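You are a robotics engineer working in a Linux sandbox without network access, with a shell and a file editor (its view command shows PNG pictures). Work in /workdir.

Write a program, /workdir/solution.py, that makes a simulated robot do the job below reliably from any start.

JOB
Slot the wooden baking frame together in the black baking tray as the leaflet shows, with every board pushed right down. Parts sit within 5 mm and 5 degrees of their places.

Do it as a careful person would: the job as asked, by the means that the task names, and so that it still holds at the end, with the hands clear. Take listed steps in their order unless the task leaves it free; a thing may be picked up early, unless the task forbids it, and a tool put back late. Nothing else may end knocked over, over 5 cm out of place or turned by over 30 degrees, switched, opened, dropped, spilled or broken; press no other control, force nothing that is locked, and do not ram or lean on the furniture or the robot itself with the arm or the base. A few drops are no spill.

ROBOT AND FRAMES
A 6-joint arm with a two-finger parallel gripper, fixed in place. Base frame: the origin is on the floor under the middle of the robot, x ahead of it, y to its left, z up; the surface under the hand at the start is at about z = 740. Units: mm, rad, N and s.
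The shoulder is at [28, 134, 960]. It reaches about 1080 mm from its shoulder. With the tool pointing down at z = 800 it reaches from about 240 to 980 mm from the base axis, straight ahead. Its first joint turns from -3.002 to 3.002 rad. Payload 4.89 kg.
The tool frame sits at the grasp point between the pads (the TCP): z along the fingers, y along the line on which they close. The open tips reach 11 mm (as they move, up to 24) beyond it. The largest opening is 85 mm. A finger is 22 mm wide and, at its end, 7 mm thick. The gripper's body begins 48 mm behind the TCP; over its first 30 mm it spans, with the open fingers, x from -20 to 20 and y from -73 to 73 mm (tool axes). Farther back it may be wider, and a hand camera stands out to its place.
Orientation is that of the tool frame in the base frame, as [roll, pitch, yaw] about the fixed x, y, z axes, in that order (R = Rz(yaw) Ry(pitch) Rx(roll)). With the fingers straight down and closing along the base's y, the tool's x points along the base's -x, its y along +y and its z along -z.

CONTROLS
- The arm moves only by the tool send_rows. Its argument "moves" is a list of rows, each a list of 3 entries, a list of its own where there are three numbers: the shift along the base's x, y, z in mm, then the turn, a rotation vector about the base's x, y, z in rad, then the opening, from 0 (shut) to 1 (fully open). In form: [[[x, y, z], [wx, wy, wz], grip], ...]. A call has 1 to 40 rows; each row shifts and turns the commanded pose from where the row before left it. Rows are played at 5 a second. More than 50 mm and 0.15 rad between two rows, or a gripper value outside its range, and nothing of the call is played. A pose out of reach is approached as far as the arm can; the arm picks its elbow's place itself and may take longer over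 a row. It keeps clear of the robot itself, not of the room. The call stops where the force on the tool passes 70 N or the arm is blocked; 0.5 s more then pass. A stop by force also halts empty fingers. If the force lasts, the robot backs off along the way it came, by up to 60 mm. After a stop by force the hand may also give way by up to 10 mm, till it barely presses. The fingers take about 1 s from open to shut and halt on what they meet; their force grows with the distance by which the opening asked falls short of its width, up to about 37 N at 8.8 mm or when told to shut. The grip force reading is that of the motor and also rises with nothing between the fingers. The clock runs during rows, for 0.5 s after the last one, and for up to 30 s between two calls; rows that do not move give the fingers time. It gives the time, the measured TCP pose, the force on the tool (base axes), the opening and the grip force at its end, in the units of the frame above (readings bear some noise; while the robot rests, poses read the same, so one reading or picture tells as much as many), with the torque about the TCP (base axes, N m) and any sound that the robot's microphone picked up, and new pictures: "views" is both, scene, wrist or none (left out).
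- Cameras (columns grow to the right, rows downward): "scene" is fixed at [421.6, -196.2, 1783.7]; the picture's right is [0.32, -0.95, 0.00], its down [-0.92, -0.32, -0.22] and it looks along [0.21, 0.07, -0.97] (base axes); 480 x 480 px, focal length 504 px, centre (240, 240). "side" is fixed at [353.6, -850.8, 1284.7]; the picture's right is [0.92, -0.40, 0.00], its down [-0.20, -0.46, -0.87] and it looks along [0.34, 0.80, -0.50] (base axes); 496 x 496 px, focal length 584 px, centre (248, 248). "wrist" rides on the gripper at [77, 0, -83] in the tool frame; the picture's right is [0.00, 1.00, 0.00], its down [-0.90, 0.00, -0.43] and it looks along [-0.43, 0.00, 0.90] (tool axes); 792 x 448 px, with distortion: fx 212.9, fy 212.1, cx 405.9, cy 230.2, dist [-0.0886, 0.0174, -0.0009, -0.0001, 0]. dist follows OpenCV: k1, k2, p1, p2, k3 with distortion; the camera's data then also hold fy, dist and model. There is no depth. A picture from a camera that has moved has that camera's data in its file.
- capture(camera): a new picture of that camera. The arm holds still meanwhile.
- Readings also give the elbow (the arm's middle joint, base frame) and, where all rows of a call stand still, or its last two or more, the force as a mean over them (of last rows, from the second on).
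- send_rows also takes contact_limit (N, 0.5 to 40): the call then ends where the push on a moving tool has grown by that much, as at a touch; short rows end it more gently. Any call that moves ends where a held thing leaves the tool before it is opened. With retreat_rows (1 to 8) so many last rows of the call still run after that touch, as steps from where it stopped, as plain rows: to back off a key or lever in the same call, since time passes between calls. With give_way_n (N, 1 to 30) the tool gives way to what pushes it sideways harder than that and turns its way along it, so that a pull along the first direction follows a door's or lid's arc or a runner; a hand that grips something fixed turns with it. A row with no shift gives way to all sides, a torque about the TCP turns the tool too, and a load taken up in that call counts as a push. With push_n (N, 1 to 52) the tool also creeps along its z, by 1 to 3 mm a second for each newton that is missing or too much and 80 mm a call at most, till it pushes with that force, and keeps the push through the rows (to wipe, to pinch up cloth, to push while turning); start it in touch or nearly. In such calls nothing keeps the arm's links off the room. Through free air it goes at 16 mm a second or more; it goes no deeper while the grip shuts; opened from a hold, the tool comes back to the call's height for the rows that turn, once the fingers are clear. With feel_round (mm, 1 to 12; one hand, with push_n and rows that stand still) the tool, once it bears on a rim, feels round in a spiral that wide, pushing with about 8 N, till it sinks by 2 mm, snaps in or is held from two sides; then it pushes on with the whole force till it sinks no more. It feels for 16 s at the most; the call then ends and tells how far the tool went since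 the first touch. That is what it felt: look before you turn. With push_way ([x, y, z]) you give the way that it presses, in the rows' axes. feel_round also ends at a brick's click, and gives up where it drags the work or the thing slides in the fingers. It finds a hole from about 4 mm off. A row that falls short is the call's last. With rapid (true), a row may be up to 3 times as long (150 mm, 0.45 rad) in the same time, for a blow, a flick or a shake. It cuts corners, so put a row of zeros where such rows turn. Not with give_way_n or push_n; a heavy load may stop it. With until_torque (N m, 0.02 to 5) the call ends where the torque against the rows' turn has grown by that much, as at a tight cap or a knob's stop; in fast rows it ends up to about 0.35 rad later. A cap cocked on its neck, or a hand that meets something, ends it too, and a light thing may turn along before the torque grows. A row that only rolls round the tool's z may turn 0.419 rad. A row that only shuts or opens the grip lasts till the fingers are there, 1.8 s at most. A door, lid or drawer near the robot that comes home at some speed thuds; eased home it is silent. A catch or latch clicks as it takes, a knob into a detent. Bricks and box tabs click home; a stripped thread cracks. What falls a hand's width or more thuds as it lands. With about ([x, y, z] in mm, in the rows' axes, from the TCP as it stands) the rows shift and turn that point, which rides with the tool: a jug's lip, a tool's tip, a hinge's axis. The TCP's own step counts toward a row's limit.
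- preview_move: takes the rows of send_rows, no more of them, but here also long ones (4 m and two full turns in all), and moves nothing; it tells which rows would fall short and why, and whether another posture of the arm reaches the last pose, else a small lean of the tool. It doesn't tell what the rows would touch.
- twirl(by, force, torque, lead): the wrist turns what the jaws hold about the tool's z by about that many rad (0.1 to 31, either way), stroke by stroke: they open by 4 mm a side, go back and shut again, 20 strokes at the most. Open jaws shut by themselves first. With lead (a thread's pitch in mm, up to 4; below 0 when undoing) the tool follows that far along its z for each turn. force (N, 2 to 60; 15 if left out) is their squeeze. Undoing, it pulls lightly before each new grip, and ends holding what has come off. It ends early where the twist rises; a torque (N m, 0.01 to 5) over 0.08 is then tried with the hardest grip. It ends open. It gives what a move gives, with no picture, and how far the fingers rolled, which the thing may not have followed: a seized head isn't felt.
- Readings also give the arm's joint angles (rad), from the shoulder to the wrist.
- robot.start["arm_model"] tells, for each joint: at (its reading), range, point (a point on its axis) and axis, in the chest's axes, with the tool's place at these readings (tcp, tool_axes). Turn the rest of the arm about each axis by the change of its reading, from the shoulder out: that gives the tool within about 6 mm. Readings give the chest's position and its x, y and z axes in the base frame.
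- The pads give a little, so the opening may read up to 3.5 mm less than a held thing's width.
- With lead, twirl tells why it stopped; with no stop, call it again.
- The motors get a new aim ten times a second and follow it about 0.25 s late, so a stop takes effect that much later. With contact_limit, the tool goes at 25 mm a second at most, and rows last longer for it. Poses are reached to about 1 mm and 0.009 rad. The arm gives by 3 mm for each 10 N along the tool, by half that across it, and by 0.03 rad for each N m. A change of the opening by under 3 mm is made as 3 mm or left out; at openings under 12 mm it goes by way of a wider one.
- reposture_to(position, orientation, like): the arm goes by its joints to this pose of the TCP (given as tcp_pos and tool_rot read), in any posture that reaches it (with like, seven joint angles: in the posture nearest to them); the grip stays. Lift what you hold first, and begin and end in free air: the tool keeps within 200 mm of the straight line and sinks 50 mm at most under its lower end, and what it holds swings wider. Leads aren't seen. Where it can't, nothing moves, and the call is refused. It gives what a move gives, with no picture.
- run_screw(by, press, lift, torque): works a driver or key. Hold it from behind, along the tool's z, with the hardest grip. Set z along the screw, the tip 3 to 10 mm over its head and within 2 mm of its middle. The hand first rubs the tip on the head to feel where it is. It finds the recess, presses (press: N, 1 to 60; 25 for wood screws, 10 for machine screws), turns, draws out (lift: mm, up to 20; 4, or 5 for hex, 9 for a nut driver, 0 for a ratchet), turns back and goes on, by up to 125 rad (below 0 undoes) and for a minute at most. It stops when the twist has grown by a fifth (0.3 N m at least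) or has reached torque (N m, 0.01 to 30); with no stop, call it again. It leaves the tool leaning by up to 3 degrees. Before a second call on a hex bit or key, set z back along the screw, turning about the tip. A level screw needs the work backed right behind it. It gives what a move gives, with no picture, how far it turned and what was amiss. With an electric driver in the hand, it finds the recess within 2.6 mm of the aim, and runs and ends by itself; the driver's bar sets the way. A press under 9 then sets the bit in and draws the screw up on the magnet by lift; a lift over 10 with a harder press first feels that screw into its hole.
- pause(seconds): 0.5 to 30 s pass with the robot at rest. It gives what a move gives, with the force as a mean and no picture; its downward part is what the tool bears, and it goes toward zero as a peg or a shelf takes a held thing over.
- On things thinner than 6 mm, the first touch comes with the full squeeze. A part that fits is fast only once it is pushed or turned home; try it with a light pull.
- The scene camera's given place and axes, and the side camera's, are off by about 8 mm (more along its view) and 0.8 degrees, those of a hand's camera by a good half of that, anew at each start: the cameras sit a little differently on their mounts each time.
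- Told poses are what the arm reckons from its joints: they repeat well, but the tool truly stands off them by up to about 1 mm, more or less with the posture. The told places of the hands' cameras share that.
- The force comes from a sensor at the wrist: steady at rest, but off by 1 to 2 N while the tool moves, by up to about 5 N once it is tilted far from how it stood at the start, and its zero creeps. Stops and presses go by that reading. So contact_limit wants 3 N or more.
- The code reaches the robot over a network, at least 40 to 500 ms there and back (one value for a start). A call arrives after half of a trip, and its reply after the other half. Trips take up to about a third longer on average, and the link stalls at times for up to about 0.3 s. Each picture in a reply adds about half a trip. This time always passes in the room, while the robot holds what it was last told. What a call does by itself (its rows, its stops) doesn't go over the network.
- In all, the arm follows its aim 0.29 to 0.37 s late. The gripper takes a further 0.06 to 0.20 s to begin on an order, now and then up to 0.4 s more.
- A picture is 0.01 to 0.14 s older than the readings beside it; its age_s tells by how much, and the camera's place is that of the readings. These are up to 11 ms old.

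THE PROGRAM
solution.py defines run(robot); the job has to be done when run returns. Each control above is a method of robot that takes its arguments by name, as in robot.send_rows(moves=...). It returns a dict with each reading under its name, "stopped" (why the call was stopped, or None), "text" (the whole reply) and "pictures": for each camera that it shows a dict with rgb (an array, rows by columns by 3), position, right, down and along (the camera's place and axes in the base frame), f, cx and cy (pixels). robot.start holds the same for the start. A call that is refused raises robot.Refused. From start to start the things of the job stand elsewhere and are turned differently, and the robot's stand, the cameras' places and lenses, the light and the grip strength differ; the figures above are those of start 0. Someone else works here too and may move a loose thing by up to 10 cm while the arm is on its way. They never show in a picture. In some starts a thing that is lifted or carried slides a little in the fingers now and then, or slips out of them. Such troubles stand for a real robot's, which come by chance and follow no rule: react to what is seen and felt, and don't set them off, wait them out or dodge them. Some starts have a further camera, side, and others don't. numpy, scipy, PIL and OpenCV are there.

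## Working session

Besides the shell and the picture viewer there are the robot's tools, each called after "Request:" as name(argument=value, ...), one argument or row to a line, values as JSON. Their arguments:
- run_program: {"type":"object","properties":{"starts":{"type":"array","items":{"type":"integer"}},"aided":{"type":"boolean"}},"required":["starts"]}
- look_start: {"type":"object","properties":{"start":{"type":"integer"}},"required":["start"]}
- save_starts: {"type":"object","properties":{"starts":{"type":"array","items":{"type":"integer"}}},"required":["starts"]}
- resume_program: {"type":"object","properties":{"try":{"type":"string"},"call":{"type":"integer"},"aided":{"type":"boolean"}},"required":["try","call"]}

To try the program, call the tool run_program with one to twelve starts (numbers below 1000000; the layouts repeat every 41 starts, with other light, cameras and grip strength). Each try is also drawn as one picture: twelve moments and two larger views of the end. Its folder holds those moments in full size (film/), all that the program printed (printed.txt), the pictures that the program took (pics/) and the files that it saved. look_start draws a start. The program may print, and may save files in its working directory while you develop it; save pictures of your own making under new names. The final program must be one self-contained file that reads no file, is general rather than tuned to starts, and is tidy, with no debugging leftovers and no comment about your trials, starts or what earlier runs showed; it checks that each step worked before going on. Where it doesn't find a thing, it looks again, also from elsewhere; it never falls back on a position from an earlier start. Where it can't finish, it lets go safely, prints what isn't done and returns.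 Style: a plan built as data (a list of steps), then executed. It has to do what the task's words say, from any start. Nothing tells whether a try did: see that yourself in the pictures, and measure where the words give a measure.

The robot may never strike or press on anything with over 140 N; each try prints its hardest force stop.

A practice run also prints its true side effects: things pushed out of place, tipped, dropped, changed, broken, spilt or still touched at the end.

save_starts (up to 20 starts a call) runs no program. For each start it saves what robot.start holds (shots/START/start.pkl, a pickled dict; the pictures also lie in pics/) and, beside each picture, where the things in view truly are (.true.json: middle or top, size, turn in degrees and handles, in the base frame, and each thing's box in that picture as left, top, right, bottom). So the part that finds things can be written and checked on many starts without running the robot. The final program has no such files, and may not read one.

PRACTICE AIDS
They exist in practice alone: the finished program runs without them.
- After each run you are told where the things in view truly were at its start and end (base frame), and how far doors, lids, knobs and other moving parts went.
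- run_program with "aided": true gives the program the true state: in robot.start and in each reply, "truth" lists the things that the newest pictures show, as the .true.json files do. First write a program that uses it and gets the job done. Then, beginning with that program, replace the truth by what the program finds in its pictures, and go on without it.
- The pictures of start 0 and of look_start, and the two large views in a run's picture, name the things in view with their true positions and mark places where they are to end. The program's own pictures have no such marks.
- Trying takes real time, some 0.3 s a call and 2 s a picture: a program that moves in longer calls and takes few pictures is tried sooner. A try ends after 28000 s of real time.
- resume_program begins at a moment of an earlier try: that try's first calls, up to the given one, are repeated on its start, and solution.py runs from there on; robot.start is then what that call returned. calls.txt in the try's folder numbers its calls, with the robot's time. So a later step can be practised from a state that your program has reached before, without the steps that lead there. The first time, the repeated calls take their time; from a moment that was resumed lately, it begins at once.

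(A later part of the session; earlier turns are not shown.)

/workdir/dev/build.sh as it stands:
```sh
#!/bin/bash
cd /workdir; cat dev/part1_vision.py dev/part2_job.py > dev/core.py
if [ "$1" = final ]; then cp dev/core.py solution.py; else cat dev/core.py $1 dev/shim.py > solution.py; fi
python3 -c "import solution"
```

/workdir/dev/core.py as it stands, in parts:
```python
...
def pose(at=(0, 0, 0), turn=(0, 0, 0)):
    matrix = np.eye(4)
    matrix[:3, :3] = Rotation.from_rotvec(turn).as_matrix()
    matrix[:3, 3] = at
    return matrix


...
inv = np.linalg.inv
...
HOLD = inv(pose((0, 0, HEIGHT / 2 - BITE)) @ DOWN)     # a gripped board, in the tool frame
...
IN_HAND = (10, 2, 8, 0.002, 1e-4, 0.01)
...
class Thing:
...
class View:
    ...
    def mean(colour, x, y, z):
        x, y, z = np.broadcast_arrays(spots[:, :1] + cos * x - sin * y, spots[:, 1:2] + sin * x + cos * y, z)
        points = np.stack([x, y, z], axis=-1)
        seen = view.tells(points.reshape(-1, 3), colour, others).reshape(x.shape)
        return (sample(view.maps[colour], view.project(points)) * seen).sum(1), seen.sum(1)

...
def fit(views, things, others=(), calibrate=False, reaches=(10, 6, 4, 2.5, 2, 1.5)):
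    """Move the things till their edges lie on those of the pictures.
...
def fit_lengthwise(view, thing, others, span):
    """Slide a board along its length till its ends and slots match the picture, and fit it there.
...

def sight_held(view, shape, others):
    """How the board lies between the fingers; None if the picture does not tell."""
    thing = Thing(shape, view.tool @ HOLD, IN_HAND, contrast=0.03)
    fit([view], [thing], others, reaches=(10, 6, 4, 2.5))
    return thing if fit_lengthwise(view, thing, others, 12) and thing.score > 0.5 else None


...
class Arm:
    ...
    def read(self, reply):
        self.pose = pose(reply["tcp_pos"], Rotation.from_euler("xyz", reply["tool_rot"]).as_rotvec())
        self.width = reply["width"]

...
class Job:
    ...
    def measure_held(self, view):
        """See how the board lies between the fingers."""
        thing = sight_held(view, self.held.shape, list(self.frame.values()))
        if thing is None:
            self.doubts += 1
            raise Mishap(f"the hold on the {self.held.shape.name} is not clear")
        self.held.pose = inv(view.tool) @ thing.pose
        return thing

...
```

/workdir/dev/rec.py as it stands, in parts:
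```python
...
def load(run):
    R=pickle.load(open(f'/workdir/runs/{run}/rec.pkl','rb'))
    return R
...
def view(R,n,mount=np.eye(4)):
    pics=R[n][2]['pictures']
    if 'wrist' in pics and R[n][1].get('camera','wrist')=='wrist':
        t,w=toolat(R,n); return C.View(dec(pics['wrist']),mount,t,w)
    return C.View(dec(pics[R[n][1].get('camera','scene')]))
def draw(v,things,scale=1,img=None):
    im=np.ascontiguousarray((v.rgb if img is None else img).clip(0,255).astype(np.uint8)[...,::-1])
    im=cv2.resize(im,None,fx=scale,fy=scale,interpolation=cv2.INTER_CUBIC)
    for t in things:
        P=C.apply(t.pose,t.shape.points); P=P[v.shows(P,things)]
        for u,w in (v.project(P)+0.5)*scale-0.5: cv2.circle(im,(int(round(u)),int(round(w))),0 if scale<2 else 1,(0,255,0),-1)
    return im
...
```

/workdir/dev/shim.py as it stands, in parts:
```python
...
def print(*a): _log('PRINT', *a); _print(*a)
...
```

View /workdir/dev/t.png

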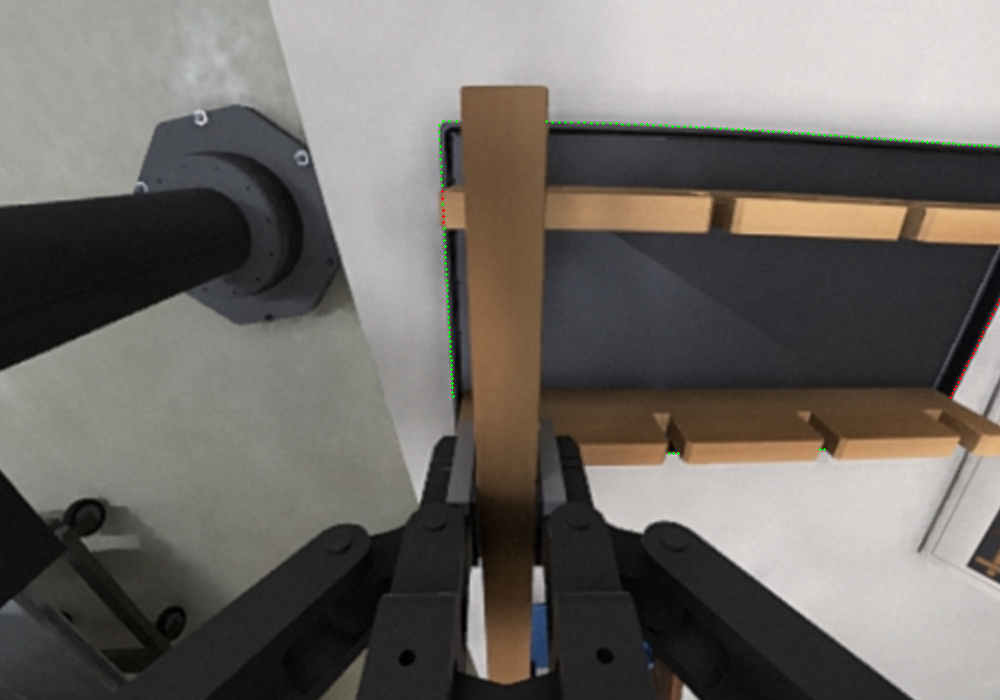

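Request:
run_program(
  starts=[100,101,102,103,104,105,106,107,108,109,110,111],
  aided=true,
)

```text
start 100: the program ran to its end; ended at 277 s after 140 calls; force stops 0; side effects: none; picture: runs/028_start100/film.png
truly, at the start (base frame, mm): black baking tray middle [725.0, -48.0, 748.0], turned -105.0 degrees; long board middle [857.0, 284.0, 775.0], turned -1.0 degrees; end board middle [759.0, -389.0, 775.0], turned -70.0 degrees; thin divider middle [699.0, -411.0, 775.0], turned -70.0 degrees; long board middle [855.0, 220.0, 775.0], turned -1.0 degrees; end board middle [879.0, -346.0, 775.0], turned -70.0 degrees; thin divider middle [819.0, -368.0, 775.0], turned -70.0 degrees
truly, at the end (base frame, mm): black baking tray middle [725.0, -48.0, 748.0], turned -105.0 degrees; long board middle [668.0, -32.0, 773.0], turned 74.0 degrees; end board middle [690.0, -176.0, 773.0], turned -16.0 degrees; thin divider middle [714.0, -92.0, 773.0], turned -16.0 degrees; long board middle [784.0, -65.0, 773.0], turned 74.0 degrees; end board middle [761.0, 79.0, 773.0], turned -16.0 degrees; thin divider middle [738.0, -6.0, 773.0], turned -16.0 degrees; baking frame leaflet middle [1096.0, -81.0, 873.0], turned -85.0 degrees; drying stand middle [789.0, -379.0, 751.0], turned -70.0 degrees; drying stand middle [856.0, 253.0, 751.0], turned -1.0 degrees
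The frame stands in the tray, with every board right down.

start 101: the program ran to its end; ended at 352 s after 155 calls; force stops 0; side effects: none; picture: runs/028_start101/film.png
truly, at the start (base frame, mm): black baking tray middle [771.0, -35.0, 748.0], turned 13.0 degrees; long board middle [807.0, 317.0, 775.0], turned -22.0 degrees; end board middle [703.0, -338.0, 775.0], turned -74.0 degrees; thin divider middle [641.0, -355.0, 775.0], turned -74.0 degrees; long board middle [783.0, 258.0, 775.0], turned -22.0 degrees; end board middle [826.0, -303.0, 775.0], turned -74.0 degrees; thin divider middle [764.0, -320.0, 775.0], turned -74.0 degrees
truly, at the end (base frame, mm): black baking tray middle [771.0, -35.0, 748.0], turned 13.0 degrees; long board middle [756.0, 23.0, 773.0], turned 14.0 degrees; end board middle [643.0, -67.0, 773.0], turned -76.0 degrees; thin divider middle [728.0, -46.0, 773.0], turned -76.0 degrees; long board middle [785.0, -94.0, 773.0], turned 14.0 degrees; end board middle [899.0, -4.0, 773.0], turned -76.0 degrees; thin divider middle [814.0, -25.0, 773.0], turned -76.0 degrees; drying stand middle [733.0, -329.0, 751.0], turned -74.0 degrees; baking frame leaflet middle [1114.0, -49.0, 873.0], turned -88.0 degrees; drying stand middle [795.0, 288.0, 751.0], turned -22.0 degrees
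stand the first long board in the tray: the long board does not go right down
stand the first long board in the tray: the long board does not go right down
The frame stands in the tray, with every board right down.

start 102: the program ran to its end; ended at 296 s after 154 calls; force stops 0; side effects: none; picture: runs/028_start102/film.png
truly, at the start (base frame, mm): black baking tray middle [825.0, -79.0, 748.0], turned 35.0 degrees; long board middle [807.0, 239.0, 775.0], turned 6.0 degrees; end board middle [741.0, -459.0, 775.0], turned -77.0 degrees; thin divider middle [678.0, -473.0, 775.0], turned -77.0 degrees; long board middle [814.0, 176.0, 775.0], turned 6.0 degrees; end board middle [865.0, -431.0, 775.0], turned -77.0 degrees; thin divider middle [803.0, -445.0, 775.0], turned -77.0 degrees; drying stand middle [811.0, 207.0, 751.0], turned 6.0 degrees
truly, at the end (base frame, mm): black baking tray middle [825.0, -79.0, 748.0], turned 35.0 degrees; long board middle [791.0, -31.0, 773.0], turned 35.0 degrees; end board middle [717.0, -156.0, 773.0], turned -55.0 degrees; thin divider middle [790.0, -105.0, 773.0], turned -55.0 degrees; long board middle [860.0, -129.0, 773.0], turned 35.0 degrees; end board middle [934.0, -5.0, 773.0], turned -55.0 degrees; thin divider middle [862.0, -55.0, 773.0], turned -55.0 degrees; baking frame leaflet middle [1151.0, 4.0, 873.0], turned -89.0 degrees; drying stand middle [811.0, 207.0, 751.0], turned 6.0 degrees; drying stand middle [769.0, -453.0, 751.0], turned -77.0 degrees
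The frame stands in the tray, with every board right down.

start 103: the program ran to its end; ended at 294 s after 147 calls; force stops 0; side effects: none; picture: runs/028_start103/film.png
truly, at the start (base frame, mm): black baking tray middle [780.0, -238.0, 748.0], turned -177.0 degrees; long board middle [871.0, 91.0, 775.0], turned 2.0 degrees; end board middle [700.0, -490.0, 775.0], turned -76.0 degrees; thin divider middle [638.0, -505.0, 775.0], turned -76.0 degrees; long board middle [874.0, 27.0, 775.0], turned 2.0 degrees; end board middle [824.0, -458.0, 775.0], turned -76.0 degrees; thin divider middle [762.0, -474.0, 775.0], turned -76.0 degrees
truly, at the end (base frame, mm): black baking tray middle [780.0, -238.0, 748.0], turned -177.0 degrees; long board middle [777.0, -179.0, 773.0], turned 4.0 degrees; end board middle [649.0, -247.0, 773.0], turned -87.0 degrees; thin divider middle [737.0, -241.0, 773.0], turned -87.0 degrees; long board middle [784.0, -298.0, 773.0], turned 4.0 degrees; end board middle [913.0, -230.0, 773.0], turned -87.0 degrees; thin divider middle [825.0, -236.0, 773.0], turned -87.0 degrees; drying stand middle [873.0, 59.0, 751.0], turned 2.0 degrees; drying stand middle [731.0, -482.0, 751.0], turned -76.0 degrees; baking frame leaflet middle [1126.0, -230.0, 873.0], turned -87.0 degrees
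stand the first long board in the tray: the hold on the long board is not clear
stand the first long board in the tray: the long board does not go right down
The frame stands in the tray, with every board right down.

start 104: the program ran to its end; ended at 271 s after 146 calls; force stops 0; side effects: none; picture: runs/028_start104/film.png
truly, at the start (base frame, mm): black baking tray middle [705.0, -96.0, 748.0], turned 137.0 degrees; long board middle [780.0, 248.0, 775.0], turned -9.0 degrees; end board middle [723.0, -423.0, 775.0], turned -115.0 degrees; thin divider middle [666.0, -396.0, 775.0], turned -115.0 degrees; long board middle [770.0, 185.0, 775.0], turned -9.0 degrees; end board middle [839.0, -478.0, 775.0], turned -115.0 degrees; thin divider middle [781.0, -450.0, 775.0], turned -115.0 degrees; drying stand middle [775.0, 217.0, 751.0], turned -9.0 degrees
truly, at the end (base frame, mm): black baking tray middle [705.0, -96.0, 748.0], turned 137.0 degrees; long board middle [666.0, -140.0, 773.0], turned -43.0 degrees; end board middle [803.0, -185.0, 773.0], turned -133.0 degrees; thin divider middle [739.0, -125.0, 773.0], turned -133.0 degrees; long board middle [748.0, -52.0, 773.0], turned -43.0 degrees; end board middle [610.0, -6.0, 773.0], turned -133.0 degrees; thin divider middle [675.0, -66.0, 773.0], turned -133.0 degrees; baking frame leaflet middle [1044.0, -139.0, 873.0], turned -97.0 degrees; drying stand middle [775.0, 217.0, 751.0], turned -9.0 degrees; drying stand middle [750.0, -436.0, 751.0], turned -116.0 degrees
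The frame stands in the tray, with every board right down.

start 105: the program ran to its end; ended at 299 s after 144 calls; force stops 0; side effects: none; picture: runs/028_start105/film.png
truly, at the start (base frame, mm): black baking tray middle [768.0, -74.0, 748.0], turned 136.0 degrees; long board middle [838.0, 248.0, 775.0], turned 0.0 degrees; end board middle [779.0, -405.0, 775.0], turned -106.0 degrees; thin divider middle [718.0, -388.0, 775.0], turned -106.0 degrees; long board middle [838.0, 184.0, 775.0], turned 0.0 degrees; end board middle [903.0, -439.0, 775.0], turned -106.0 degrees; thin divider middle [841.0, -422.0, 775.0], turned -106.0 degrees
truly, at the end (base frame, mm): black baking tray middle [768.0, -74.0, 748.0], turned 136.0 degrees; long board middle [726.0, -117.0, 773.0], turned -44.0 degrees; end board middle [862.0, -166.0, 773.0], turned -134.0 degrees; thin divider middle [799.0, -105.0, 773.0], turned -134.0 degrees; long board middle [809.0, -31.0, 773.0], turned -44.0 degrees; end board middle [673.0, 18.0, 773.0], turned -134.0 degrees; thin divider middle [737.0, -43.0, 773.0], turned -134.0 degrees; baking frame leaflet middle [1082.0, -110.0, 873.0], turned -94.0 degrees; drying stand middle [838.0, 216.0, 751.0], turned 0.0 degrees; drying stand middle [809.0, -414.0, 751.0], turned -106.0 degrees
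The frame stands in the tray, with every board right down.

start 106: the program ran to its end; ended at 296 s after 151 calls; force stops 0; side effects: none; picture: runs/028_start106/film.png
truly, at the start (base frame, mm): black baking tray middle [732.0, -134.0, 748.0], turned 126.0 degrees; long board middle [802.0, 219.0, 775.0], turned -1.0 degrees; end board middle [739.0, -451.0, 775.0], turned -106.0 degrees; thin divider middle [678.0, -434.0, 775.0], turned -106.0 degrees; long board middle [801.0, 155.0, 775.0], turned -1.0 degrees; end board middle [862.0, -486.0, 775.0], turned -106.0 degrees; thin divider middle [801.0, -469.0, 775.0], turned -106.0 degrees
truly, at the end (base frame, mm): black baking tray middle [733.0, -134.0, 748.0], turned 126.0 degrees; long board middle [685.0, -170.0, 773.0], turned -54.0 degrees; end board middle [811.0, -241.0, 773.0], turned -144.0 degrees; thin divider middle [760.0, -170.0, 773.0], turned -143.0 degrees; long board middle [782.0, -99.0, 773.0], turned -54.0 degrees; end board middle [655.0, -28.0, 773.0], turned -144.0 degrees; thin divider middle [708.0, -99.0, 773.0], turned -144.0 degrees; baking frame leaflet middle [1058.0, -91.0, 873.0], turned -91.0 degrees; drying stand middle [802.0, 187.0, 751.0], turned -1.0 degrees; drying stand middle [772.0, -460.0, 751.0], turned -106.0 degrees
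The frame stands in the tray, with every board right down.

start 107: the program ran to its end; ended at 296 s after 155 calls; force stops 0; side effects: none; picture: runs/028_start107/film.png
truly, at the start (base frame, mm): black baking tray middle [813.0, -88.0, 748.0], turned 160.0 degrees; long board middle [794.0, 206.0, 775.0], turned -9.0 degrees; end board middle [794.0, -480.0, 775.0], turned -68.0 degrees; thin divider middle [735.0, -504.0, 775.0], turned -68.0 degrees; long board middle [784.0, 143.0, 775.0], turned -9.0 degrees; end board middle [912.0, -432.0, 775.0], turned -68.0 degrees; thin divider middle [853.0, -456.0, 775.0], turned -68.0 degrees; drying stand middle [824.0, -468.0, 751.0], turned -68.0 degrees
truly, at the end (base frame, mm): black baking tray middle [813.0, -88.0, 748.0], turned 160.0 degrees; long board middle [792.0, -144.0, 773.0], turned -20.0 degrees; end board middle [936.0, -134.0, 773.0], turned 69.0 degrees; thin divider middle [855.0, -103.0, 773.0], turned 69.0 degrees; long board middle [834.0, -32.0, 773.0], turned -20.0 degrees; end board middle [689.0, -42.0, 773.0], turned 69.0 degrees; thin divider middle [771.0, -73.0, 773.0], turned 69.0 degrees; drying stand middle [789.0, 175.0, 751.0], turned -9.0 degrees; baking frame leaflet middle [1160.0, -230.0, 873.0], turned -85.0 degrees
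The frame stands in the tray, with every board right down.

start 108: the program ran to its end; ended at 274 s after 136 calls; force stops 0; side effects: none; picture: runs/028_start108/film.png
truly, at the start (base frame, mm): black baking tray middle [663.0, -192.0, 748.0], turned -93.0 degrees; long board middle [684.0, 165.0, 775.0], turned 7.0 degrees; end board middle [554.0, -537.0, 775.0], turned -61.0 degrees; thin divider middle [497.0, -568.0, 775.0], turned -61.0 degrees; long board middle [692.0, 102.0, 775.0], turned 7.0 degrees; end board middle [666.0, -476.0, 775.0], turned -61.0 degrees; thin divider middle [610.0, -507.0, 775.0], turned -61.0 degrees; baking frame leaflet middle [906.0, -308.0, 873.0], turned -97.0 degrees; drying stand middle [688.0, 134.0, 751.0], turned 7.0 degrees; drying stand middle [582.0, -522.0, 751.0], turned -61.0 degrees
truly, at the end (base frame, mm): black baking tray middle [663.0, -192.0, 748.0], turned -93.0 degrees; long board middle [603.0, -189.0, 773.0], turned 87.0 degrees; end board middle [657.0, -325.0, 773.0], turned -4.0 degrees; thin divider middle [661.0, -237.0, 773.0], turned -4.0 degrees; long board middle [723.0, -197.0, 773.0], turned 87.0 degrees; end board middle [669.0, -62.0, 773.0], turned -4.0 degrees; thin divider middle [665.0, -149.0, 773.0], turned -4.0 degrees; baking frame leaflet middle [906.0, -308.0, 873.0], turned -97.0 degrees; drying stand middle [688.0, 134.0, 751.0], turned 7.0 degrees; drying stand middle [582.0, -522.0, 751.0], turned -61.0 degrees
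The frame stands in the tray, with every board right down.

start 109: the program ran to its end; ended at 252 s after 139 calls; force stops 0; side effects: none; picture: runs/028_start109/film.png
truly, at the start (base frame, mm): black baking tray middle [668.0, -31.0, 748.0], turned -15.0 degrees; long board middle [729.0, 246.0, 775.0], turned 5.0 degrees; end board middle [701.0, -323.0, 775.0], turned -86.0 degrees; thin divider middle [637.0, -328.0, 775.0], turned -86.0 degrees; long board middle [734.0, 183.0, 775.0], turned 5.0 degrees; end board middle [829.0, -314.0, 775.0], turned -86.0 degrees; thin divider middle [765.0, -319.0, 775.0], turned -86.0 degrees; drying stand middle [733.0, -321.0, 751.0], turned -86.0 degrees; drying stand middle [731.0, 214.0, 751.0], turned 5.0 degrees; baking frame leaflet middle [991.0, -163.0, 873.0], turned -89.0 degrees
truly, at the end (base frame, mm): black baking tray middle [668.0, -31.0, 748.0], turned -15.0 degrees; long board middle [651.0, -90.0, 773.0], turned -15.0 degrees; end board middle [794.0, -67.0, 773.0], turned -105.0 degrees; thin divider middle [709.0, -44.0, 773.0], turned -105.0 degrees; long board middle [682.0, 26.0, 773.0], turned -15.0 degrees; end board middle [539.0, 3.0, 773.0], turned -105.0 degrees; thin divider middle [624.0, -20.0, 773.0], turned -105.0 degrees; drying stand middle [731.0, 214.0, 751.0], turned 5.0 degrees; baking frame leaflet middle [991.0, -163.0, 873.0], turned -89.0 degrees; drying stand middle [733.0, -321.0, 751.0], turned -86.0 degrees
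The frame stands in the tray, with every board right down.

start 110: the program ran to its end; ended at 318 s after 138 calls; force stops 0; side effects: none; picture: runs/028_start110/film.png
truly, at the start (base frame, mm): black baking tray middle [678.0, -194.0, 748.0], turned -35.0 degrees; long board middle [641.0, 154.0, 775.0], turned -15.0 degrees; end board middle [755.0, -504.0, 775.0], turned -96.0 degrees; thin divider middle [691.0, -497.0, 775.0], turned -96.0 degrees; long board middle [625.0, 92.0, 775.0], turned -15.0 degrees; end board middle [882.0, -516.0, 775.0], turned -96.0 degrees; thin divider middle [819.0, -510.0, 775.0], turned -96.0 degrees
truly, at the end (base frame, mm): black baking tray middle [678.0, -194.0, 748.0], turned -35.0 degrees; long board middle [641.0, -241.0, 773.0], turned -35.0 degrees; end board middle [784.0, -268.0, 773.0], turned -125.0 degrees; thin divider middle [712.0, -217.0, 773.0], turned -125.0 degrees; long board middle [710.0, -143.0, 773.0], turned -35.0 degrees; end board middle [567.0, -117.0, 773.0], turned -125.0 degrees; thin divider middle [639.0, -167.0, 773.0], turned -125.0 degrees; baking frame leaflet middle [1005.0, -115.0, 873.0], turned -93.0 degrees; drying stand middle [633.0, 123.0, 751.0], turned -15.0 degrees; drying stand middle [788.0, -508.0, 751.0], turned -96.0 degrees
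The frame stands in the tray, with every board right down.

start 111: the program ran to its end; ended at 257 s after 134 calls; force stops 0; side effects: none; picture: runs/028_start111/film.png
truly, at the start (base frame, mm): black baking tray middle [705.0, -223.0, 748.0], turned -98.0 degrees; long board middle [728.0, 84.0, 775.0], turned -6.0 degrees; end board middle [643.0, -520.0, 775.0], turned -91.0 degrees; thin divider middle [579.0, -519.0, 775.0], turned -91.0 degrees; long board middle [721.0, 21.0, 775.0], turned -6.0 degrees; end board middle [771.0, -521.0, 775.0], turned -91.0 degrees; thin divider middle [707.0, -520.0, 775.0], turned -91.0 degrees; drying stand middle [675.0, -520.0, 751.0], turned -91.0 degrees
truly, at the end (base frame, mm): black baking tray middle [705.0, -223.0, 748.0], turned -98.0 degrees; long board middle [647.0, -218.0, 773.0], turned 82.0 degrees; end board middle [688.0, -357.0, 773.0], turned -8.0 degrees; thin divider middle [701.0, -270.0, 773.0], turned -8.0 degrees; long board middle [766.0, -235.0, 773.0], turned 82.0 degrees; end board middle [724.0, -95.0, 773.0], turned -8.0 degrees; thin divider middle [713.0, -183.0, 773.0], turned -8.0 degrees; baking frame leaflet middle [1050.0, -217.0, 873.0], turned -81.0 degrees; drying stand middle [725.0, 52.0, 751.0], turned -6.0 degrees; drying stand middle [676.0, -520.0, 751.0], turned -91.0 degrees
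The frame stands in the tray, with every board right down.
```

```bash
cd /workdir; dev/sm 028_start101 "== put_down" 48 170; echo; dev/sm 028_start103 "== put_down" 36 170
```

```text
== put_down ['long board']
     TRUTH long (722 14 877 y13 t0)
   held (-1.0 -0.6 1.0 y-0.09) 0.93
   tray (770.0 -36.3 747.8 y13.40) 0.99 
     TRUTH long (757 23 792 y14 t0)
   held (-5.2 -1.1 7.6 y-0.07) 0.63
  #28 t68 n6 d[0.0, 0.0, -15.0] cl6 -> [761.4, 24.0, 796.4] F [0.2, 0.0, 2.7] w 13.9 STOP in row 5: 
  #29 t70 n5 d[-0.5, 0.3, -8.0] cl14 -> [761.2, 24.0, 796.3] F [-0.2, -0.2, 0.6] w 13.9 STOP in row 5: 
! the long board does not go right down
== put_down ['long board']
     TRUTH long (722 14 877 y13 t2)
   held (-1.5 -0.6 -2.0 y-0.11) 0.76
   tray (770.0 -36.3 747.8 y13.39) 1.0 
     TRUTH long (759 24 795 y13 t2)
   held (-2.4 -1.0 2.6 y0.01) 0.72
  #37 t85 n6 d[0.0, 0.0, -15.0] cl6 -> [760.5, 24.4, 796.2] F [0.2, -0.7, -0.2] w 13.9 STOP in row 6: 
  #39 t88 n11 d[0.0, 0.0, -13.0] cl10 -> [760.6, 24.4, 796.2] F [-0.1, -0.5, 0.2] w 13.9 STOP in row 5: 
! the long board does not go right down
== put_down ['long board']
     TRUTH long (721 14 877 y14 t1)
   held (-0.9 -1.1 -1.8 y-0.09) 0.83
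   tray (770.1 -36.6 747.8 y13.42) 0.99 
     TRUTH long (754 22 796 y14 t2)
   held (-2.7 -1.2 2.6 y-0.03) 0.71
  #47 t104 n11 d[0.0, 0.0, -13.0] cl10 -> [756.0, 22.9, 790.3] F [0.3, -0.1, 0.2] w 13.9 STOP in row 8: 
     TRUTH long (755 23 773 y14 t0)
   tray (770.1 -36.4 747.8 y13.44) 1.0 l(-1.3 0.3 -0.1 y0.11)0.57
   sight_standing 0.5s l(782.4 256.6 774.6 y-21.58)0.84
   grasped (782.5 256.7 775.0 y-21.54)
== put_down ['long board']
     TRUTH long (749 -102 877 y13 t0)
   held (-0.6 -0.7 0.4 y-0.02) 0.94
   tray (770.2 -36.7 747.8 y13.38) 0.99 l(-1.2 0.8 -0.2 y0.12)0.62
     TRUTH long (783 -93 793 y13 t0)
   held (-0.6 -0.8 0.7 y-0.07) 0.96
  #68 t153 n11 d[0.0, 0.0, -13.0] cl10 -> [783.8, -93.1, 790.4] F [-0.3, 0.2, 0.2] w 13.9 STOP in row 9: 
     TRUTH long (784 -93 773 y13 t0)
   tray (770.1 -36.5 747.8 y13.41) 1.0 l(-1.5 0.2 -0.2 y0.14)0.61 l(-0.8 0.5 -0.1 y-0.15)0.66
   sight_standing 2.9s t(640.1 -356.8 774.4 y-74.25)0.83 e(702.2 -339.4 774.9 y-74.21)0.72 e(825.4 -304.6 774.9 y-74.24)0.86 t(763.9 -321.8 774.7 y-74.19)0.82
   grasped (825.2 -304.4 775.0 y-74.23)
== put_down ['end board']
     TRUTH end b(896 -5 877 y-76 t1)
   held (0.2 -1.1 -0.3 y-0.03) 0.93
   tray (770.1 -36.3 747.8 y13.44) 0.97 l(-2.0 0.0 -0.3 y0.13)0.92 l(-1.0 0.0 -0.1 y-0.23)0.73
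     TRUTH end b(897 -4 839 y-76 t0)
   held (-0.0 -1.3 -0.4 y0.01) 0.95
  #88 t203 n11 d[0.0, 0.0, -13.0] cl10 -> [898.5, -5.5, 790.2] F [-0.2, 0.3, 0.5] w 13.9 STOP in row 11: 
     TRUTH end b(898 -5 773 y-76 t0)

== put_down ['long board']
     TRUTH long (741 -182 877 y3 t0)
   held (-0.2 -1.2 0.6 y0.11) 0.9
   tray (780.6 -239.3 747.8 y3.50) 1.0 
     TRUTH long (777 -178 792 y3 t0)
! the hold on the long board is not clear
== put_down ['long board']
   held (-0.4 -1.5 0.5 y0.09) 0.9
   tray (780.5 -239.5 747.8 y3.47) 0.99 
     TRUTH long (777 -179 792 y3 t0)
   held (-4.3 -0.9 7.4 y-0.23) 0.54
  #30 t64 n6 d[0.0, 0.0, -15.0] cl6 -> [781.3, -178.2, 797.0] F [-0.2, -0.4, -0.4] w 14.0 STOP in row 5: 
  #31 t66 n5 d[-0.2, -0.3, -8.4] cl14 -> [781.5, -178.4, 796.8] F [-0.3, 0.2, 0.7] w 14.0 STOP in row 5: 
! the long board does not go right down
== put_down ['long board']
     TRUTH long (741 -182 877 y3 t3)
   held (-1.8 -1.4 2.2 y-0.29) 0.59
   tray (780.5 -239.4 747.8 y3.47) 0.99 
     TRUTH long (780 -178 791 y4 t3)
   held (-0.6 -1.6 -3.1 y0.08) 0.71
  #40 t81 n11 d[0.0, 0.0, -13.0] cl10 -> [779.6, -178.0, 790.7] F [-0.4, 0.2, 3.3] w 14.0 STOP in row 11: 
     TRUTH long (779 -179 773 y4 t0)
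   tray (780.4 -239.5 747.8 y3.54) 0.99 l(2.2 -0.0 -0.0 y0.12)0.60
   sight_standing 0.7s l(874.1 26.3 774.1 y2.46)0.85
   grasped (873.0 26.6 774.2 y2.45)
== put_down ['long board']
     TRUTH long (752 -302 878 y4 t0)
   held (1.2 -1.2 2.5 y0.09) 0.97
   tray (780.2 -239.3 747.8 y3.51) 0.98 l(2.0 0.3 -0.1 y0.15)0.65
     TRUTH long (785 -298 792 y4 t0)
   held (1.1 -1.2 2.1 y0.02) 0.97
  #61 t125 n11 d[0.0, 0.0, -13.0] cl10 -> [785.3, -297.4, 789.0] F [-0.6, -0.1, 3.5] w 14.0 STOP in row 9: 
     TRUTH long (786 -298 773 y4 t0)
   tray (780.4 -239.4 747.8 y3.53) 1.0 l(2.3 0.1 -0.1 y0.11)0.58 l(2.1 0.5 0.0 y0.32)0.76
   sight_standing 2.9s t(638.4 -506.7 775.3 y-75.68)0.89 e(700.6 -490.8 775.3 y-75.68)0.89 e(824.7 -459.0 774.7 y-75.69)0.86 t(783.4 -552.7 769.4 y-75.50)0.62 t(762.6 -47
   grasped (824.9 -459.0 774.9 y-75.75)
```

```bash
cd /workdir; grep -E "mount|capture|held" runs/028_start101/log.txt | sed -n 6,14p | cut -c1-100; grep -E "mount|capture|held" runs/028_start103/log.txt | sed -n 6,16p | cut -c1-100
```

```text
   mount [ 4.32 -1.19  1.07] [ 0.04 -0.31  0.4 ] tray (770.1 -36.5 747.8 y13.43 p-0.00 r-0.00) 1.0 s
  #12 capture wrist
  #14 capture wrist
  #23 capture wrist
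   held (-1.0 -0.6 1.0 y-0.09 p0.00 r0.03) 0.93
  #25 capture wrist
   held (-5.2 -1.1 7.6 y-0.07 p0.00 r0.04) 0.63
  #32 capture wrist
   held (-1.5 -0.6 -2.0 y-0.11 p0.00 r0.02) 0.76
   mount [ 1.96 -0.64  4.12] [-0.01  0.11 -0.66] tray (780.4 -239.4 747.8 y3.50 p-0.00 r-0.00) 0.99 
  #12 capture wrist
  #14 capture wrist
  #22 capture wrist
   held (-0.2 -1.2 0.6 y0.11 p0.00 r-0.00) 0.9
  #24 capture wrist
  #26 capture wrist
   held (-0.4 -1.5 0.5 y0.09 p0.00 r0.01) 0.9
  #28 capture wrist
   held (-4.3 -0.9 7.4 y-0.23 p0.00 r-0.01) 0.54
  #34 capture wrist
```

```bash
cd /workdir/dev; cat > t_h5.py <<'E'
from rec import *
ims=[]
for run,m,r,ns in (('028_start101',[4.32,-1.19,1.07],[0.04,-0.31,0.4],(23,25)),('028_start103',[1.96,-0.64,4.12],[-0.01,0.11,-0.66],(22,28))):
    R=load(run); mount=C.pose(m,np.radians(r))
    for n in ns:
        v=view(R,n,mount)
        t=C.Thing(C.LONG,v.tool@C.HOLD,C.IN_HAND,contrast=0.03)
        C.fit([v],[t],[],reaches=(10,6,4,2.5)); a=(C.inv(C.HOLD)@C.inv(v.tool)@t.pose)[:3,3].round(1)
        ok=C.fit_lengthwise(v,t,[],12); print(run,n,a,(C.inv(C.HOLD)@C.inv(v.tool)@t.pose)[:3,3].round(1),ok,t.score)
        ims.append(draw(v,[t],2)[:,690:930])
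cv2.imwrite('t.png',np.hstack(ims))
E
python3 t_h5.py
```

```text
028_start101 23 [-2.3 -0.6  0.8] [-1.  -0.6  1.1] True 0.9270833333333334
028_start101 25 [-3.3 -0.8  6.5] [-5.2 -1.1  7.6] True 0.6274509803921569
028_start103 22 [-1.7 -1.1  0.4] [-0.3 -1.1  0.6] True 0.912621359223301
028_start103 28 [-2.5 -1.2  6.3] [-4.3 -0.9  7.4] True 0.5252525252525253
```

View /workdir/dev/t.png

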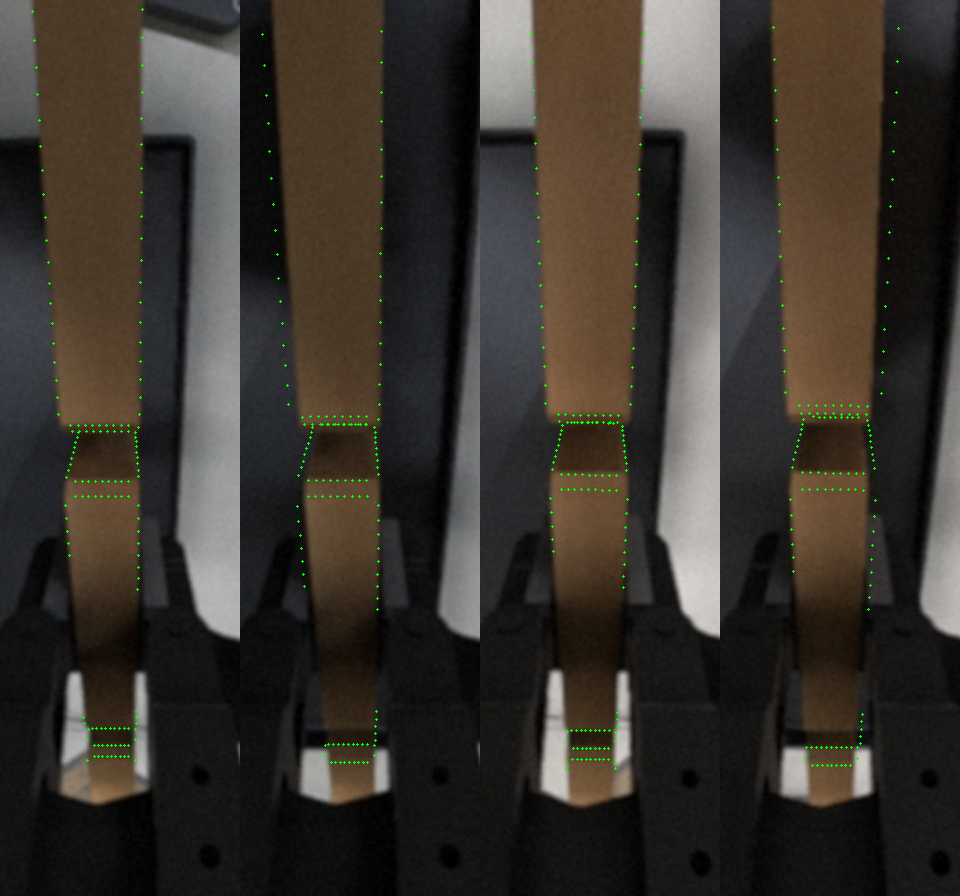

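```bash
cd /workdir/dev; cat > t_h6.py <<'E'
from rec import *
import re,glob,os
from multiprocessing import Pool
SH={s.name:s for s in (C.LONG,C.END,C.DIVIDER)}
def one(v,shape,start,reaches):
    t=C.Thing(shape,v.tool@start,C.IN_HAND,contrast=0.03)
    C.fit([v],[t],[],reaches=reaches)
    ok=C.fit_lengthwise(v,t,[],12)
    return t,ok
def do(run):
    try: R=load(run)
    except Exception: return []
    out=[];mount=None;last=C.HOLD
    for l in open(f'/workdir/runs/{run}/log.txt'):
        m=re.match(r'   mount \[(.*?)\] \[(.*?)\]',l)
        if m: mount=C.pose(np.array(m[1].split(),float),np.radians(np.array(m[2].split(),float)))
        m=re.match(r"== put_down \['(.*?)'",l)
        if m: shape=SH[m[1]]
        if l.startswith('   grasped'): last=C.HOLD;k=0
        m=re.match(r'  #(\d+) capture wrist',l)
        if m: n=int(m[1])
        if l.startswith('   held') or 'is not clear' in l:
            v=view(R,n,mount)
            a,oa=one(v,shape,C.HOLD,(10,6,4,2.5)); b,ob=one(v,shape,last,(3,3,2.5))
            f=lambda t:(C.inv(C.HOLD)@C.inv(v.tool)@t.pose)[:3,3]
            best=b if b.score*b.matches>a.score*a.matches else a
            out.append((run,n,shape.name[0],k,f(a),a.score,oa,f(b),b.score,ob,a.matches,b.matches)); k+=1
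            last=C.inv(v.tool)@best.pose
    return out
if __name__=='__main__':
    runs=sorted(os.path.basename(d) for d in glob.glob('/workdir/runs/0[12]*') if os.path.exists(d+'/rec.pkl') and int(os.path.basename(d)[:3])>=16)
    cv2.setNumThreads(1)
    with Pool(6) as p: res=sum(p.map(do,runs),[])
    pickle.dump(res,open('h6.pkl','wb'))
    print(len(runs),len(res))
    for r in res:
        if np.abs(r[4]-r[7]).max()>1.5 or not(r[6] and r[9]) or max(r[5],r[8])<0.7: print(r[0],r[1],r[2],r[3],r[4].round(1),'%.2f'%r[5],int(r[6]),r[10],'|',r[7].round(1),'%.2f'%r[8],int(r[9]),r[11])
E
nproc; time OMP_NUM_THREADS=1 python3 t_h6.py | head -70
```

```text
2
76 693
016_start14 23 l 0 [  4.5  -2.  -19.7] 0.69 1 89.0 | [-3.4 -0.4 -0.4] 0.46 1 48.0
016_start14 25 l 1 [  3.2  -2.7 -15.1] 0.68 1 84.0 | [  4.6  -2.2 -20.1] 0.72 1 94.0
016_start5 23 l 0 [ -1.2   1.7 -18.1] 0.93 1 121.0 | [-6.9 -0.9 -0.1] 0.54 0 57.0
017_start14 39 l 0 [ 1.6 -1.8  1. ] 0.86 1 84.0 | [-3.  -1.9  3.8] 0.50 1 53.0
017_start14 63 e 0 [  0.1  -0.7 -25.3] 0.97 1 96.0 | [ 4.9  0.3 -1.2] 0.59 1 44.0
017_start5 39 l 0 [-3.7  2.   2.3] 0.80 1 94.0 | [-1.6  2.   1. ] 0.83 1 86.0
017_start5 61 e 0 [ -1.9   0.1 -28.9] 0.94 1 88.0 | [ 2.   1.  -1.8] 0.68 1 52.0
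018_start28 67 l 0 [ 3.5 -1.  -9.7] 0.87 1 100.0 | [-2.8  0.2  3.5] 0.47 1 50.0
018_start29 73 l 0 [-3.2  1.5 -6.4] 0.86 1 93.0 | [-5.7  1.9  2.1] 0.39 1 43.0
020_start30 48 l 0 [ 0.  -1.5 -3. ] 0.97 1 103.0 | [-4.3 -1.4  3.7] 0.47 1 46.0
020_start30 68 l 0 [ 0.5 -1.9  0.5] 0.97 1 106.0 | [-1.5 -1.1  1.7] 0.40 1 39.0
020_start31 71 l 0 [-0.1 -1.4  1.6] 1.00 1 93.0 | [-2.1 -1.5  2.9] 0.67 1 66.0
021_start34 106 e 0 [-0.3 -1.1 -0.6] 0.93 1 68.0 | [ 0.7 -1.   7.7] 0.71 1 46.0
022_start25 44 l 0 [ 0.2 -1.4  1.4] 0.98 1 93.0 | [-2.  -1.   2.8] 0.48 1 49.0
022_start26 107 t 0 [-0.8 -0.9  1. ] 0.79 1 52.0 | [-1.2 -0.8 -0.5] 0.73 1 49.0
022_start27 64 e 0 [-1.2  1.3 -0. ] 0.91 1 67.0 | [0.9 1.4 7.2] 0.53 1 35.0
022_start28 132 t 0 [-0.5  0.   0. ] 0.77 1 56.0 | [-1.   0.1 -2. ] 0.84 1 61.0
022_start39 105 t 0 [-1.2  0.8  1.4] 0.81 1 50.0 | [-1.7  0.6 -3.1] 0.83 1 55.0
023_start25 40 l 0 [-0.9 -1.2  1. ] 0.85 1 78.0 | [ 0.8 -1.   0.1] 0.98 1 91.0
023_start25 93 l 0 [ 1.  -1.6  1.2] 0.91 1 86.0 | [-3.4 -2.2  8.4] 0.47 1 47.0
024_start45 21 l 0 [ -1.7   0.7 -24.8] 0.99 1 133.0 | [-8.1  0.2 -2.2] 0.65 0 70.0
025_start71 65 l 5 [ 1.3 -0.5  4.1] 0.79 1 81.0 | [ 2.  -0.4  2.3] 0.78 1 83.0
025_start75 44 l 0 [-1.8  1.3  0.5] 0.85 1 87.0 | [ 0.1  1.3 -0.5] 0.99 1 95.0
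026_start71 70 e 0 [ 0.1 -1.7  0.1] 0.97 1 70.0 | [ 2.1 -0.1  9.7] 0.62 1 56.0
026_start71 103 e 0 [-1.1 -1.8  0.2] 0.96 1 70.0 | [ 0.  -0.7  5.5] 0.58 1 41.0
026_start71 132 t 2 [ 1.  -1.5  4.2] 0.78 1 57.0 | [ 0.5 -1.9  1.2] 0.60 1 21.0
026_start71 150 t 0 [ 0.8 -1.4  4. ] 0.78 1 58.0 | [ 1.8 -0.4  9.2] 0.58 1 42.0
026_start78 21 l 0 [-25.   -1.2   1.3] 0.51 0 49.0 | [ 3.1 -1.1  1.1] 0.53 0 52.0
026_start78 23 l 1 [-18.3  -1.1   1.2] 0.42 0 48.0 | [10.1 -1.2  1.6] 0.92 1 81.0
026_start78 135 e 1 [-13.1   0.7 -11.8] 0.46 1 49.0 | [-9.3 -0.3 -0.7] 0.64 0 47.0
026_start78 137 e 2 [-13.    0.8 -12.3] 0.46 1 49.0 | [-10.2  -0.3  -0.6] 0.64 0 47.0
027_start72 86 e 0 [  0.8  -0.4 -26.3] 0.96 1 74.0 | [  2.9  -1.  -15.4] 0.62 1 45.0
027_start82 68 e 1 [-1.8  0.9 -3.7] 0.93 1 71.0 | [ -4.5  -1.  -21.9] 0.48 1 47.0
027_start86 45 l 1 [ 4.4 -0.4 -4.1] 1.00 1 99.0 | [ 2.9 -0.4 -4.9] 0.84 1 90.0
027_start87 105 t 1 [-0.7  1.2 -0.4] 0.65 1 39.0 | [-1.   1.3 -2. ] 0.65 1 39.0
027_start87 124 t 0 [-0.5  1.  -1.6] 0.76 1 47.0 | [-1.   1.1 -4.6] 0.84 1 53.0
027_start92 44 l 1 [-1.2 -0.1 -1.4] 0.85 1 92.0 | [ 1.  -0.1 -1.7] 0.82 1 87.0
027_start92 122 t 0 [  0.7  -1.9 -16.9] 0.67 1 57.0 | [ 1.7 -0.2 -9.5] 0.55 1 46.0
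027_start92 124 t 1 [ -0.4  -1.2 -24. ] 0.70 1 62.0 | [  0.9  -1.6 -14.5] 0.63 1 55.0
028_start101 25 l 1 [-5.2 -1.1  7.6] 0.63 1 64.0 | [-1.1 -0.8  0.7] 0.94 1 91.0
028_start101 34 l 3 [-2.4 -1.   2.6] 0.70 1 74.0 | [-1.  -1.  -1.7] 0.82 1 90.0
028_start101 44 l 5 [-2.7 -1.2  2.6] 0.71 1 75.0 | [-1.  -1.1 -2.1] 0.82 1 89.0
028_start103 24 l 1 [-4.5 -0.9  7.2] 0.48 1 48.0 | [-0.6 -1.4  0.3] 0.96 1 101.0
028_start103 28 l 3 [-4.3 -0.9  7.4] 0.53 1 52.0 | [-0.3 -1.6  0.3] 0.90 1 95.0
028_start103 34 l 4 [-1.8 -1.4  2.2] 0.59 1 61.0 | [ 0.1 -1.4 -3.1] 0.71 1 79.0
028_start104 23 l 0 [-1.6 -0.7 -2.9] 0.86 1 91.0 | [-0.1 -0.7 -2.4] 0.99 1 96.0
028_start104 72 e 0 [1.1 0.6 6.6] 0.85 1 55.0 | [ 0.3  0.6 -1.7] 0.87 1 61.0
028_start106 21 l 0 [  0.2   0.3 -23.7] 0.94 1 118.0 | [-5.1 -0.3 -1.7] 0.16 0 17.0
028_start108 42 l 1 [2.6 0.8 0.1] 0.75 1 70.0 | [0.2 0.9 0.7] 0.87 1 82.0
028_start109 23 l 1 [ 1.3 -1.4 -0.5] 0.96 1 94.0 | [-0.4 -1.5 -0.1] 0.91 1 87.0
028_start111 103 t 0 [  0.1   0.2 -27.5] 0.94 1 83.0 | [4.1 0.2 1.2] 0.55 1 39.0
real	0m58.523s
user	1m52.348s
sys	0m2.801s
```

```bash
cd /workdir/dev; cp h6.pkl h6a.pkl; sed -i 's/a,oa=one(v,shape,C.HOLD,(10,6,4,2.5))/a,oa=one(v,shape,C.HOLD,(10,6,4,3,3,2.5))/; s/Pool(6)/Pool(2)/' t_h6.py; OMP_NUM_THREADS=1 python3 t_h6.py >/dev/null; python3 - <<'E'
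import pickle,numpy as np
A=pickle.load(open('h6a.pkl','rb'));B=pickle.load(open('h6.pkl','rb'))
print(np.mean([a[5] for a in A]),np.mean([b[5] for b in B]))
for a,b in zip(A,B):
    if np.abs(a[4]-b[4]).max()>1.2: print(a[0],a[1],a[2],a[3],a[4].round(1),'%.2f'%a[5],a[10],'|',b[4].round(1),'%.2f'%b[5],b[10],'|',b[7].round(1),'%.2f'%b[8],b[11])
E
```

```text
0.8933630644706144 0.8926138183908849
022_start28 132 t 0 [-0.5  0.   0. ] 0.77 56.0 | [-0.9  0.1 -1.7] 0.84 61.0 | [-1.   0.1 -2. ] 0.84 61.0
022_start39 105 t 0 [-1.2  0.8  1.4] 0.81 50.0 | [-1.7  0.6 -2.8] 0.83 53.0 | [-1.7  0.6 -3.1] 0.83 55.0
023_start25 40 l 0 [-0.9 -1.2  1. ] 0.85 78.0 | [ 0.8 -1.   0.1] 0.98 91.0 | [ 0.8 -1.   0.1] 0.98 91.0
025_start71 67 l 6 [ 1.  -0.6  3.9] 0.84 87.0 | [ 1.6 -0.4  2.2] 0.86 91.0 | [ 0.9 -0.6  4. ] 0.84 87.0
026_start71 132 t 2 [ 1.  -1.5  4.2] 0.78 57.0 | [ 0.3 -1.9  0.4] 0.63 22.0 | [ 0.5 -1.9  1.2] 0.60 21.0
026_start78 76 l 2 [ 0.2 -1.2  0.3] 0.85 86.0 | [-1.3 -1.2  1. ] 0.78 77.0 | [-1.1 -1.2  0.9] 0.77 76.0
026_start78 135 e 1 [-13.1   0.7 -11.8] 0.46 49.0 | [ -7.2   0.8 -11.9] 0.51 47.0 | [-9.3 -0.3 -0.7] 0.64 47.0
026_start78 137 e 2 [-13.    0.8 -12.3] 0.46 49.0 | [ -8.4   1.  -13.2] 0.53 50.0 | [-10.2  -0.3  -0.6] 0.64 47.0
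027_start84 24 l 1 [-0.1  1.   1. ] 0.85 85.0 | [-3.4  0.9 -0.5] 0.62 63.0 | [-0.1  1.   1. ] 0.85 85.0
027_start85 21 l 0 [2.3 1.2 1.3] 0.95 87.0 | [ 1.3  1.  -0.1] 0.80 82.0 | [2.3 1.2 1.3] 0.93 86.0
027_start85 23 l 1 [ 1.1  1.  -0.2] 0.88 91.0 | [2.2 1.1 1.1] 0.99 92.0 | [ 1.1  1.  -0.2] 0.88 91.0
027_start86 45 l 1 [ 4.4 -0.4 -4.1] 1.00 99.0 | [ 2.9 -0.4 -4.9] 0.84 90.0 | [ 2.9 -0.4 -4.9] 0.84 90.0
027_start87 105 t 1 [-0.7  1.2 -0.4] 0.65 39.0 | [-1.   1.3 -2. ] 0.65 39.0 | [-1.   1.3 -2. ] 0.65 39.0
027_start87 124 t 0 [-0.5  1.  -1.6] 0.76 47.0 | [-1.1  1.1 -4.7] 0.84 53.0 | [-1.   1.1 -4.6] 0.84 53.0
028_start101 23 l 0 [-1.  -0.6  1.1] 0.93 89.0 | [-2.7 -0.5  1.9] 0.79 84.0 | [-1.  -0.6  1. ] 0.93 89.0
028_start101 25 l 1 [-5.2 -1.1  7.6] 0.63 64.0 | [-1.1 -0.8  0.7] 0.95 92.0 | [-1.1 -0.8  0.7] 0.96 93.0
028_start101 34 l 3 [-2.4 -1.   2.6] 0.70 74.0 | [-0.9 -1.  -1.8] 0.82 90.0 | [-0.9 -1.  -1.8] 0.81 89.0
028_start101 44 l 5 [-2.7 -1.2  2.6] 0.71 75.0 | [-1.  -1.1 -2.1] 0.81 88.0 | [-1.  -1.1 -2.1] 0.83 90.0
028_start103 34 l 4 [-1.8 -1.4  2.2] 0.59 61.0 | [ 0.2 -1.4 -3.1] 0.71 79.0 | [ 0.1 -1.5 -3. ] 0.70 77.0
028_start103 36 l 5 [-0.6 -1.6 -3.1] 0.71 81.0 | [-1.8 -1.5  2.3] 0.63 66.0 | [-0.5 -1.6 -3.1] 0.71 81.0
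028_start108 101 t 0 [-0.6 -0.3  0.9] 0.73 57.0 | [-0.8 -0.3 -0.4] 0.73 56.0 | [-0.8 -0.3 -0.1] 0.74 57.0
028_start109 23 l 1 [ 1.3 -1.4 -0.5] 0.96 94.0 | [-0.4 -1.5 -0.1] 0.91 88.0 | [-0.4 -1.5 -0.1] 0.91 87.0
028_start111 61 e 0 [1.1 0.2 0.3] 0.93 63.0 | [2.4 0.4 7.5] 0.77 47.0 | [1.1 0.2 0.2] 0.93 63.0
```

```bash
cd /workdir/dev; python3 - <<'E'
s=open('part1_vision.py').read()
i=s.index('def sight_held')
s=s[:i]+'''def sight_held(view, held, others):
    """Where the held board is, be it as before or slid in the fingers; None if the picture does not tell."""
    sure = {}
    for in_hand, reaches in ((held.pose, (3, 3, 2.5)), (HOLD, (10, 6, 4, 2.5))):
        thing = Thing(held.shape, view.tool @ in_hand, IN_HAND, contrast=0.03)
        fit([view], [thing], others, reaches=reaches)
        sure[thing] = fit_lengthwise(view, thing, others, 12)
    best = max(sure, key=lambda thing: thing.score * thing.matches)
    return best if sure[best] and best.score > 0.5 else None
'''
open('part1_vision.py','w').write(s)
s=open('part2_job.py').read()
s=s.replace('sight_held(view, self.held.shape, list','sight_held(view, self.held, list')
open('part2_job.py','w').write(s)
E
./build.sh; cat drop.py; python3 -m pyflakes core.py; awk 'length>120' core.py
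```

```text
# practice only: drop one board on purpose, stop once it is in the frame
_lift0, _put0 = Job.lift, Job.put_in
def _lift(job, board, in_hand, by=25):
    _lift0(job, board, in_hand, by)
    if in_hand is HOLD and not job.dropped and job.n == job.which:
        job.dropped = True; rng = job.rng
        side = rng.choice([-1, 1]) * rng.uniform(3, 14)
        job.arm.move(lifted(job.arm.aim, rng.uniform(35, 75)) @ pose((0, side, 0), (rng.normal(0, .08), 0, rng.normal(0, .05))), step=10.)
        job.arm.grip(OPEN); job.check_hold()
def _put(job, place):
    if not hasattr(job, 'rng'):
        job.rng = np.random.default_rng(int(abs(job.robot.start['tcp_pos'][0] * 10) + job.robot.start['pictures']['scene']['f'] * 1000))
        job.which = WHICH[job.rng.integers(len(WHICH))]; job.dropped = False
    job.n = len(job.frame)
    if job.n > job.which | 1 and place not in job.frame: raise SystemError('recovered')
    _put0(job, place)
Job.lift = _lift
PLAN[2:8] = [Step(st.words, _put, st.places) for st in PLAN[2:8]]
WHICH = [0, 1]
python3.13: No module named pyflakes
```

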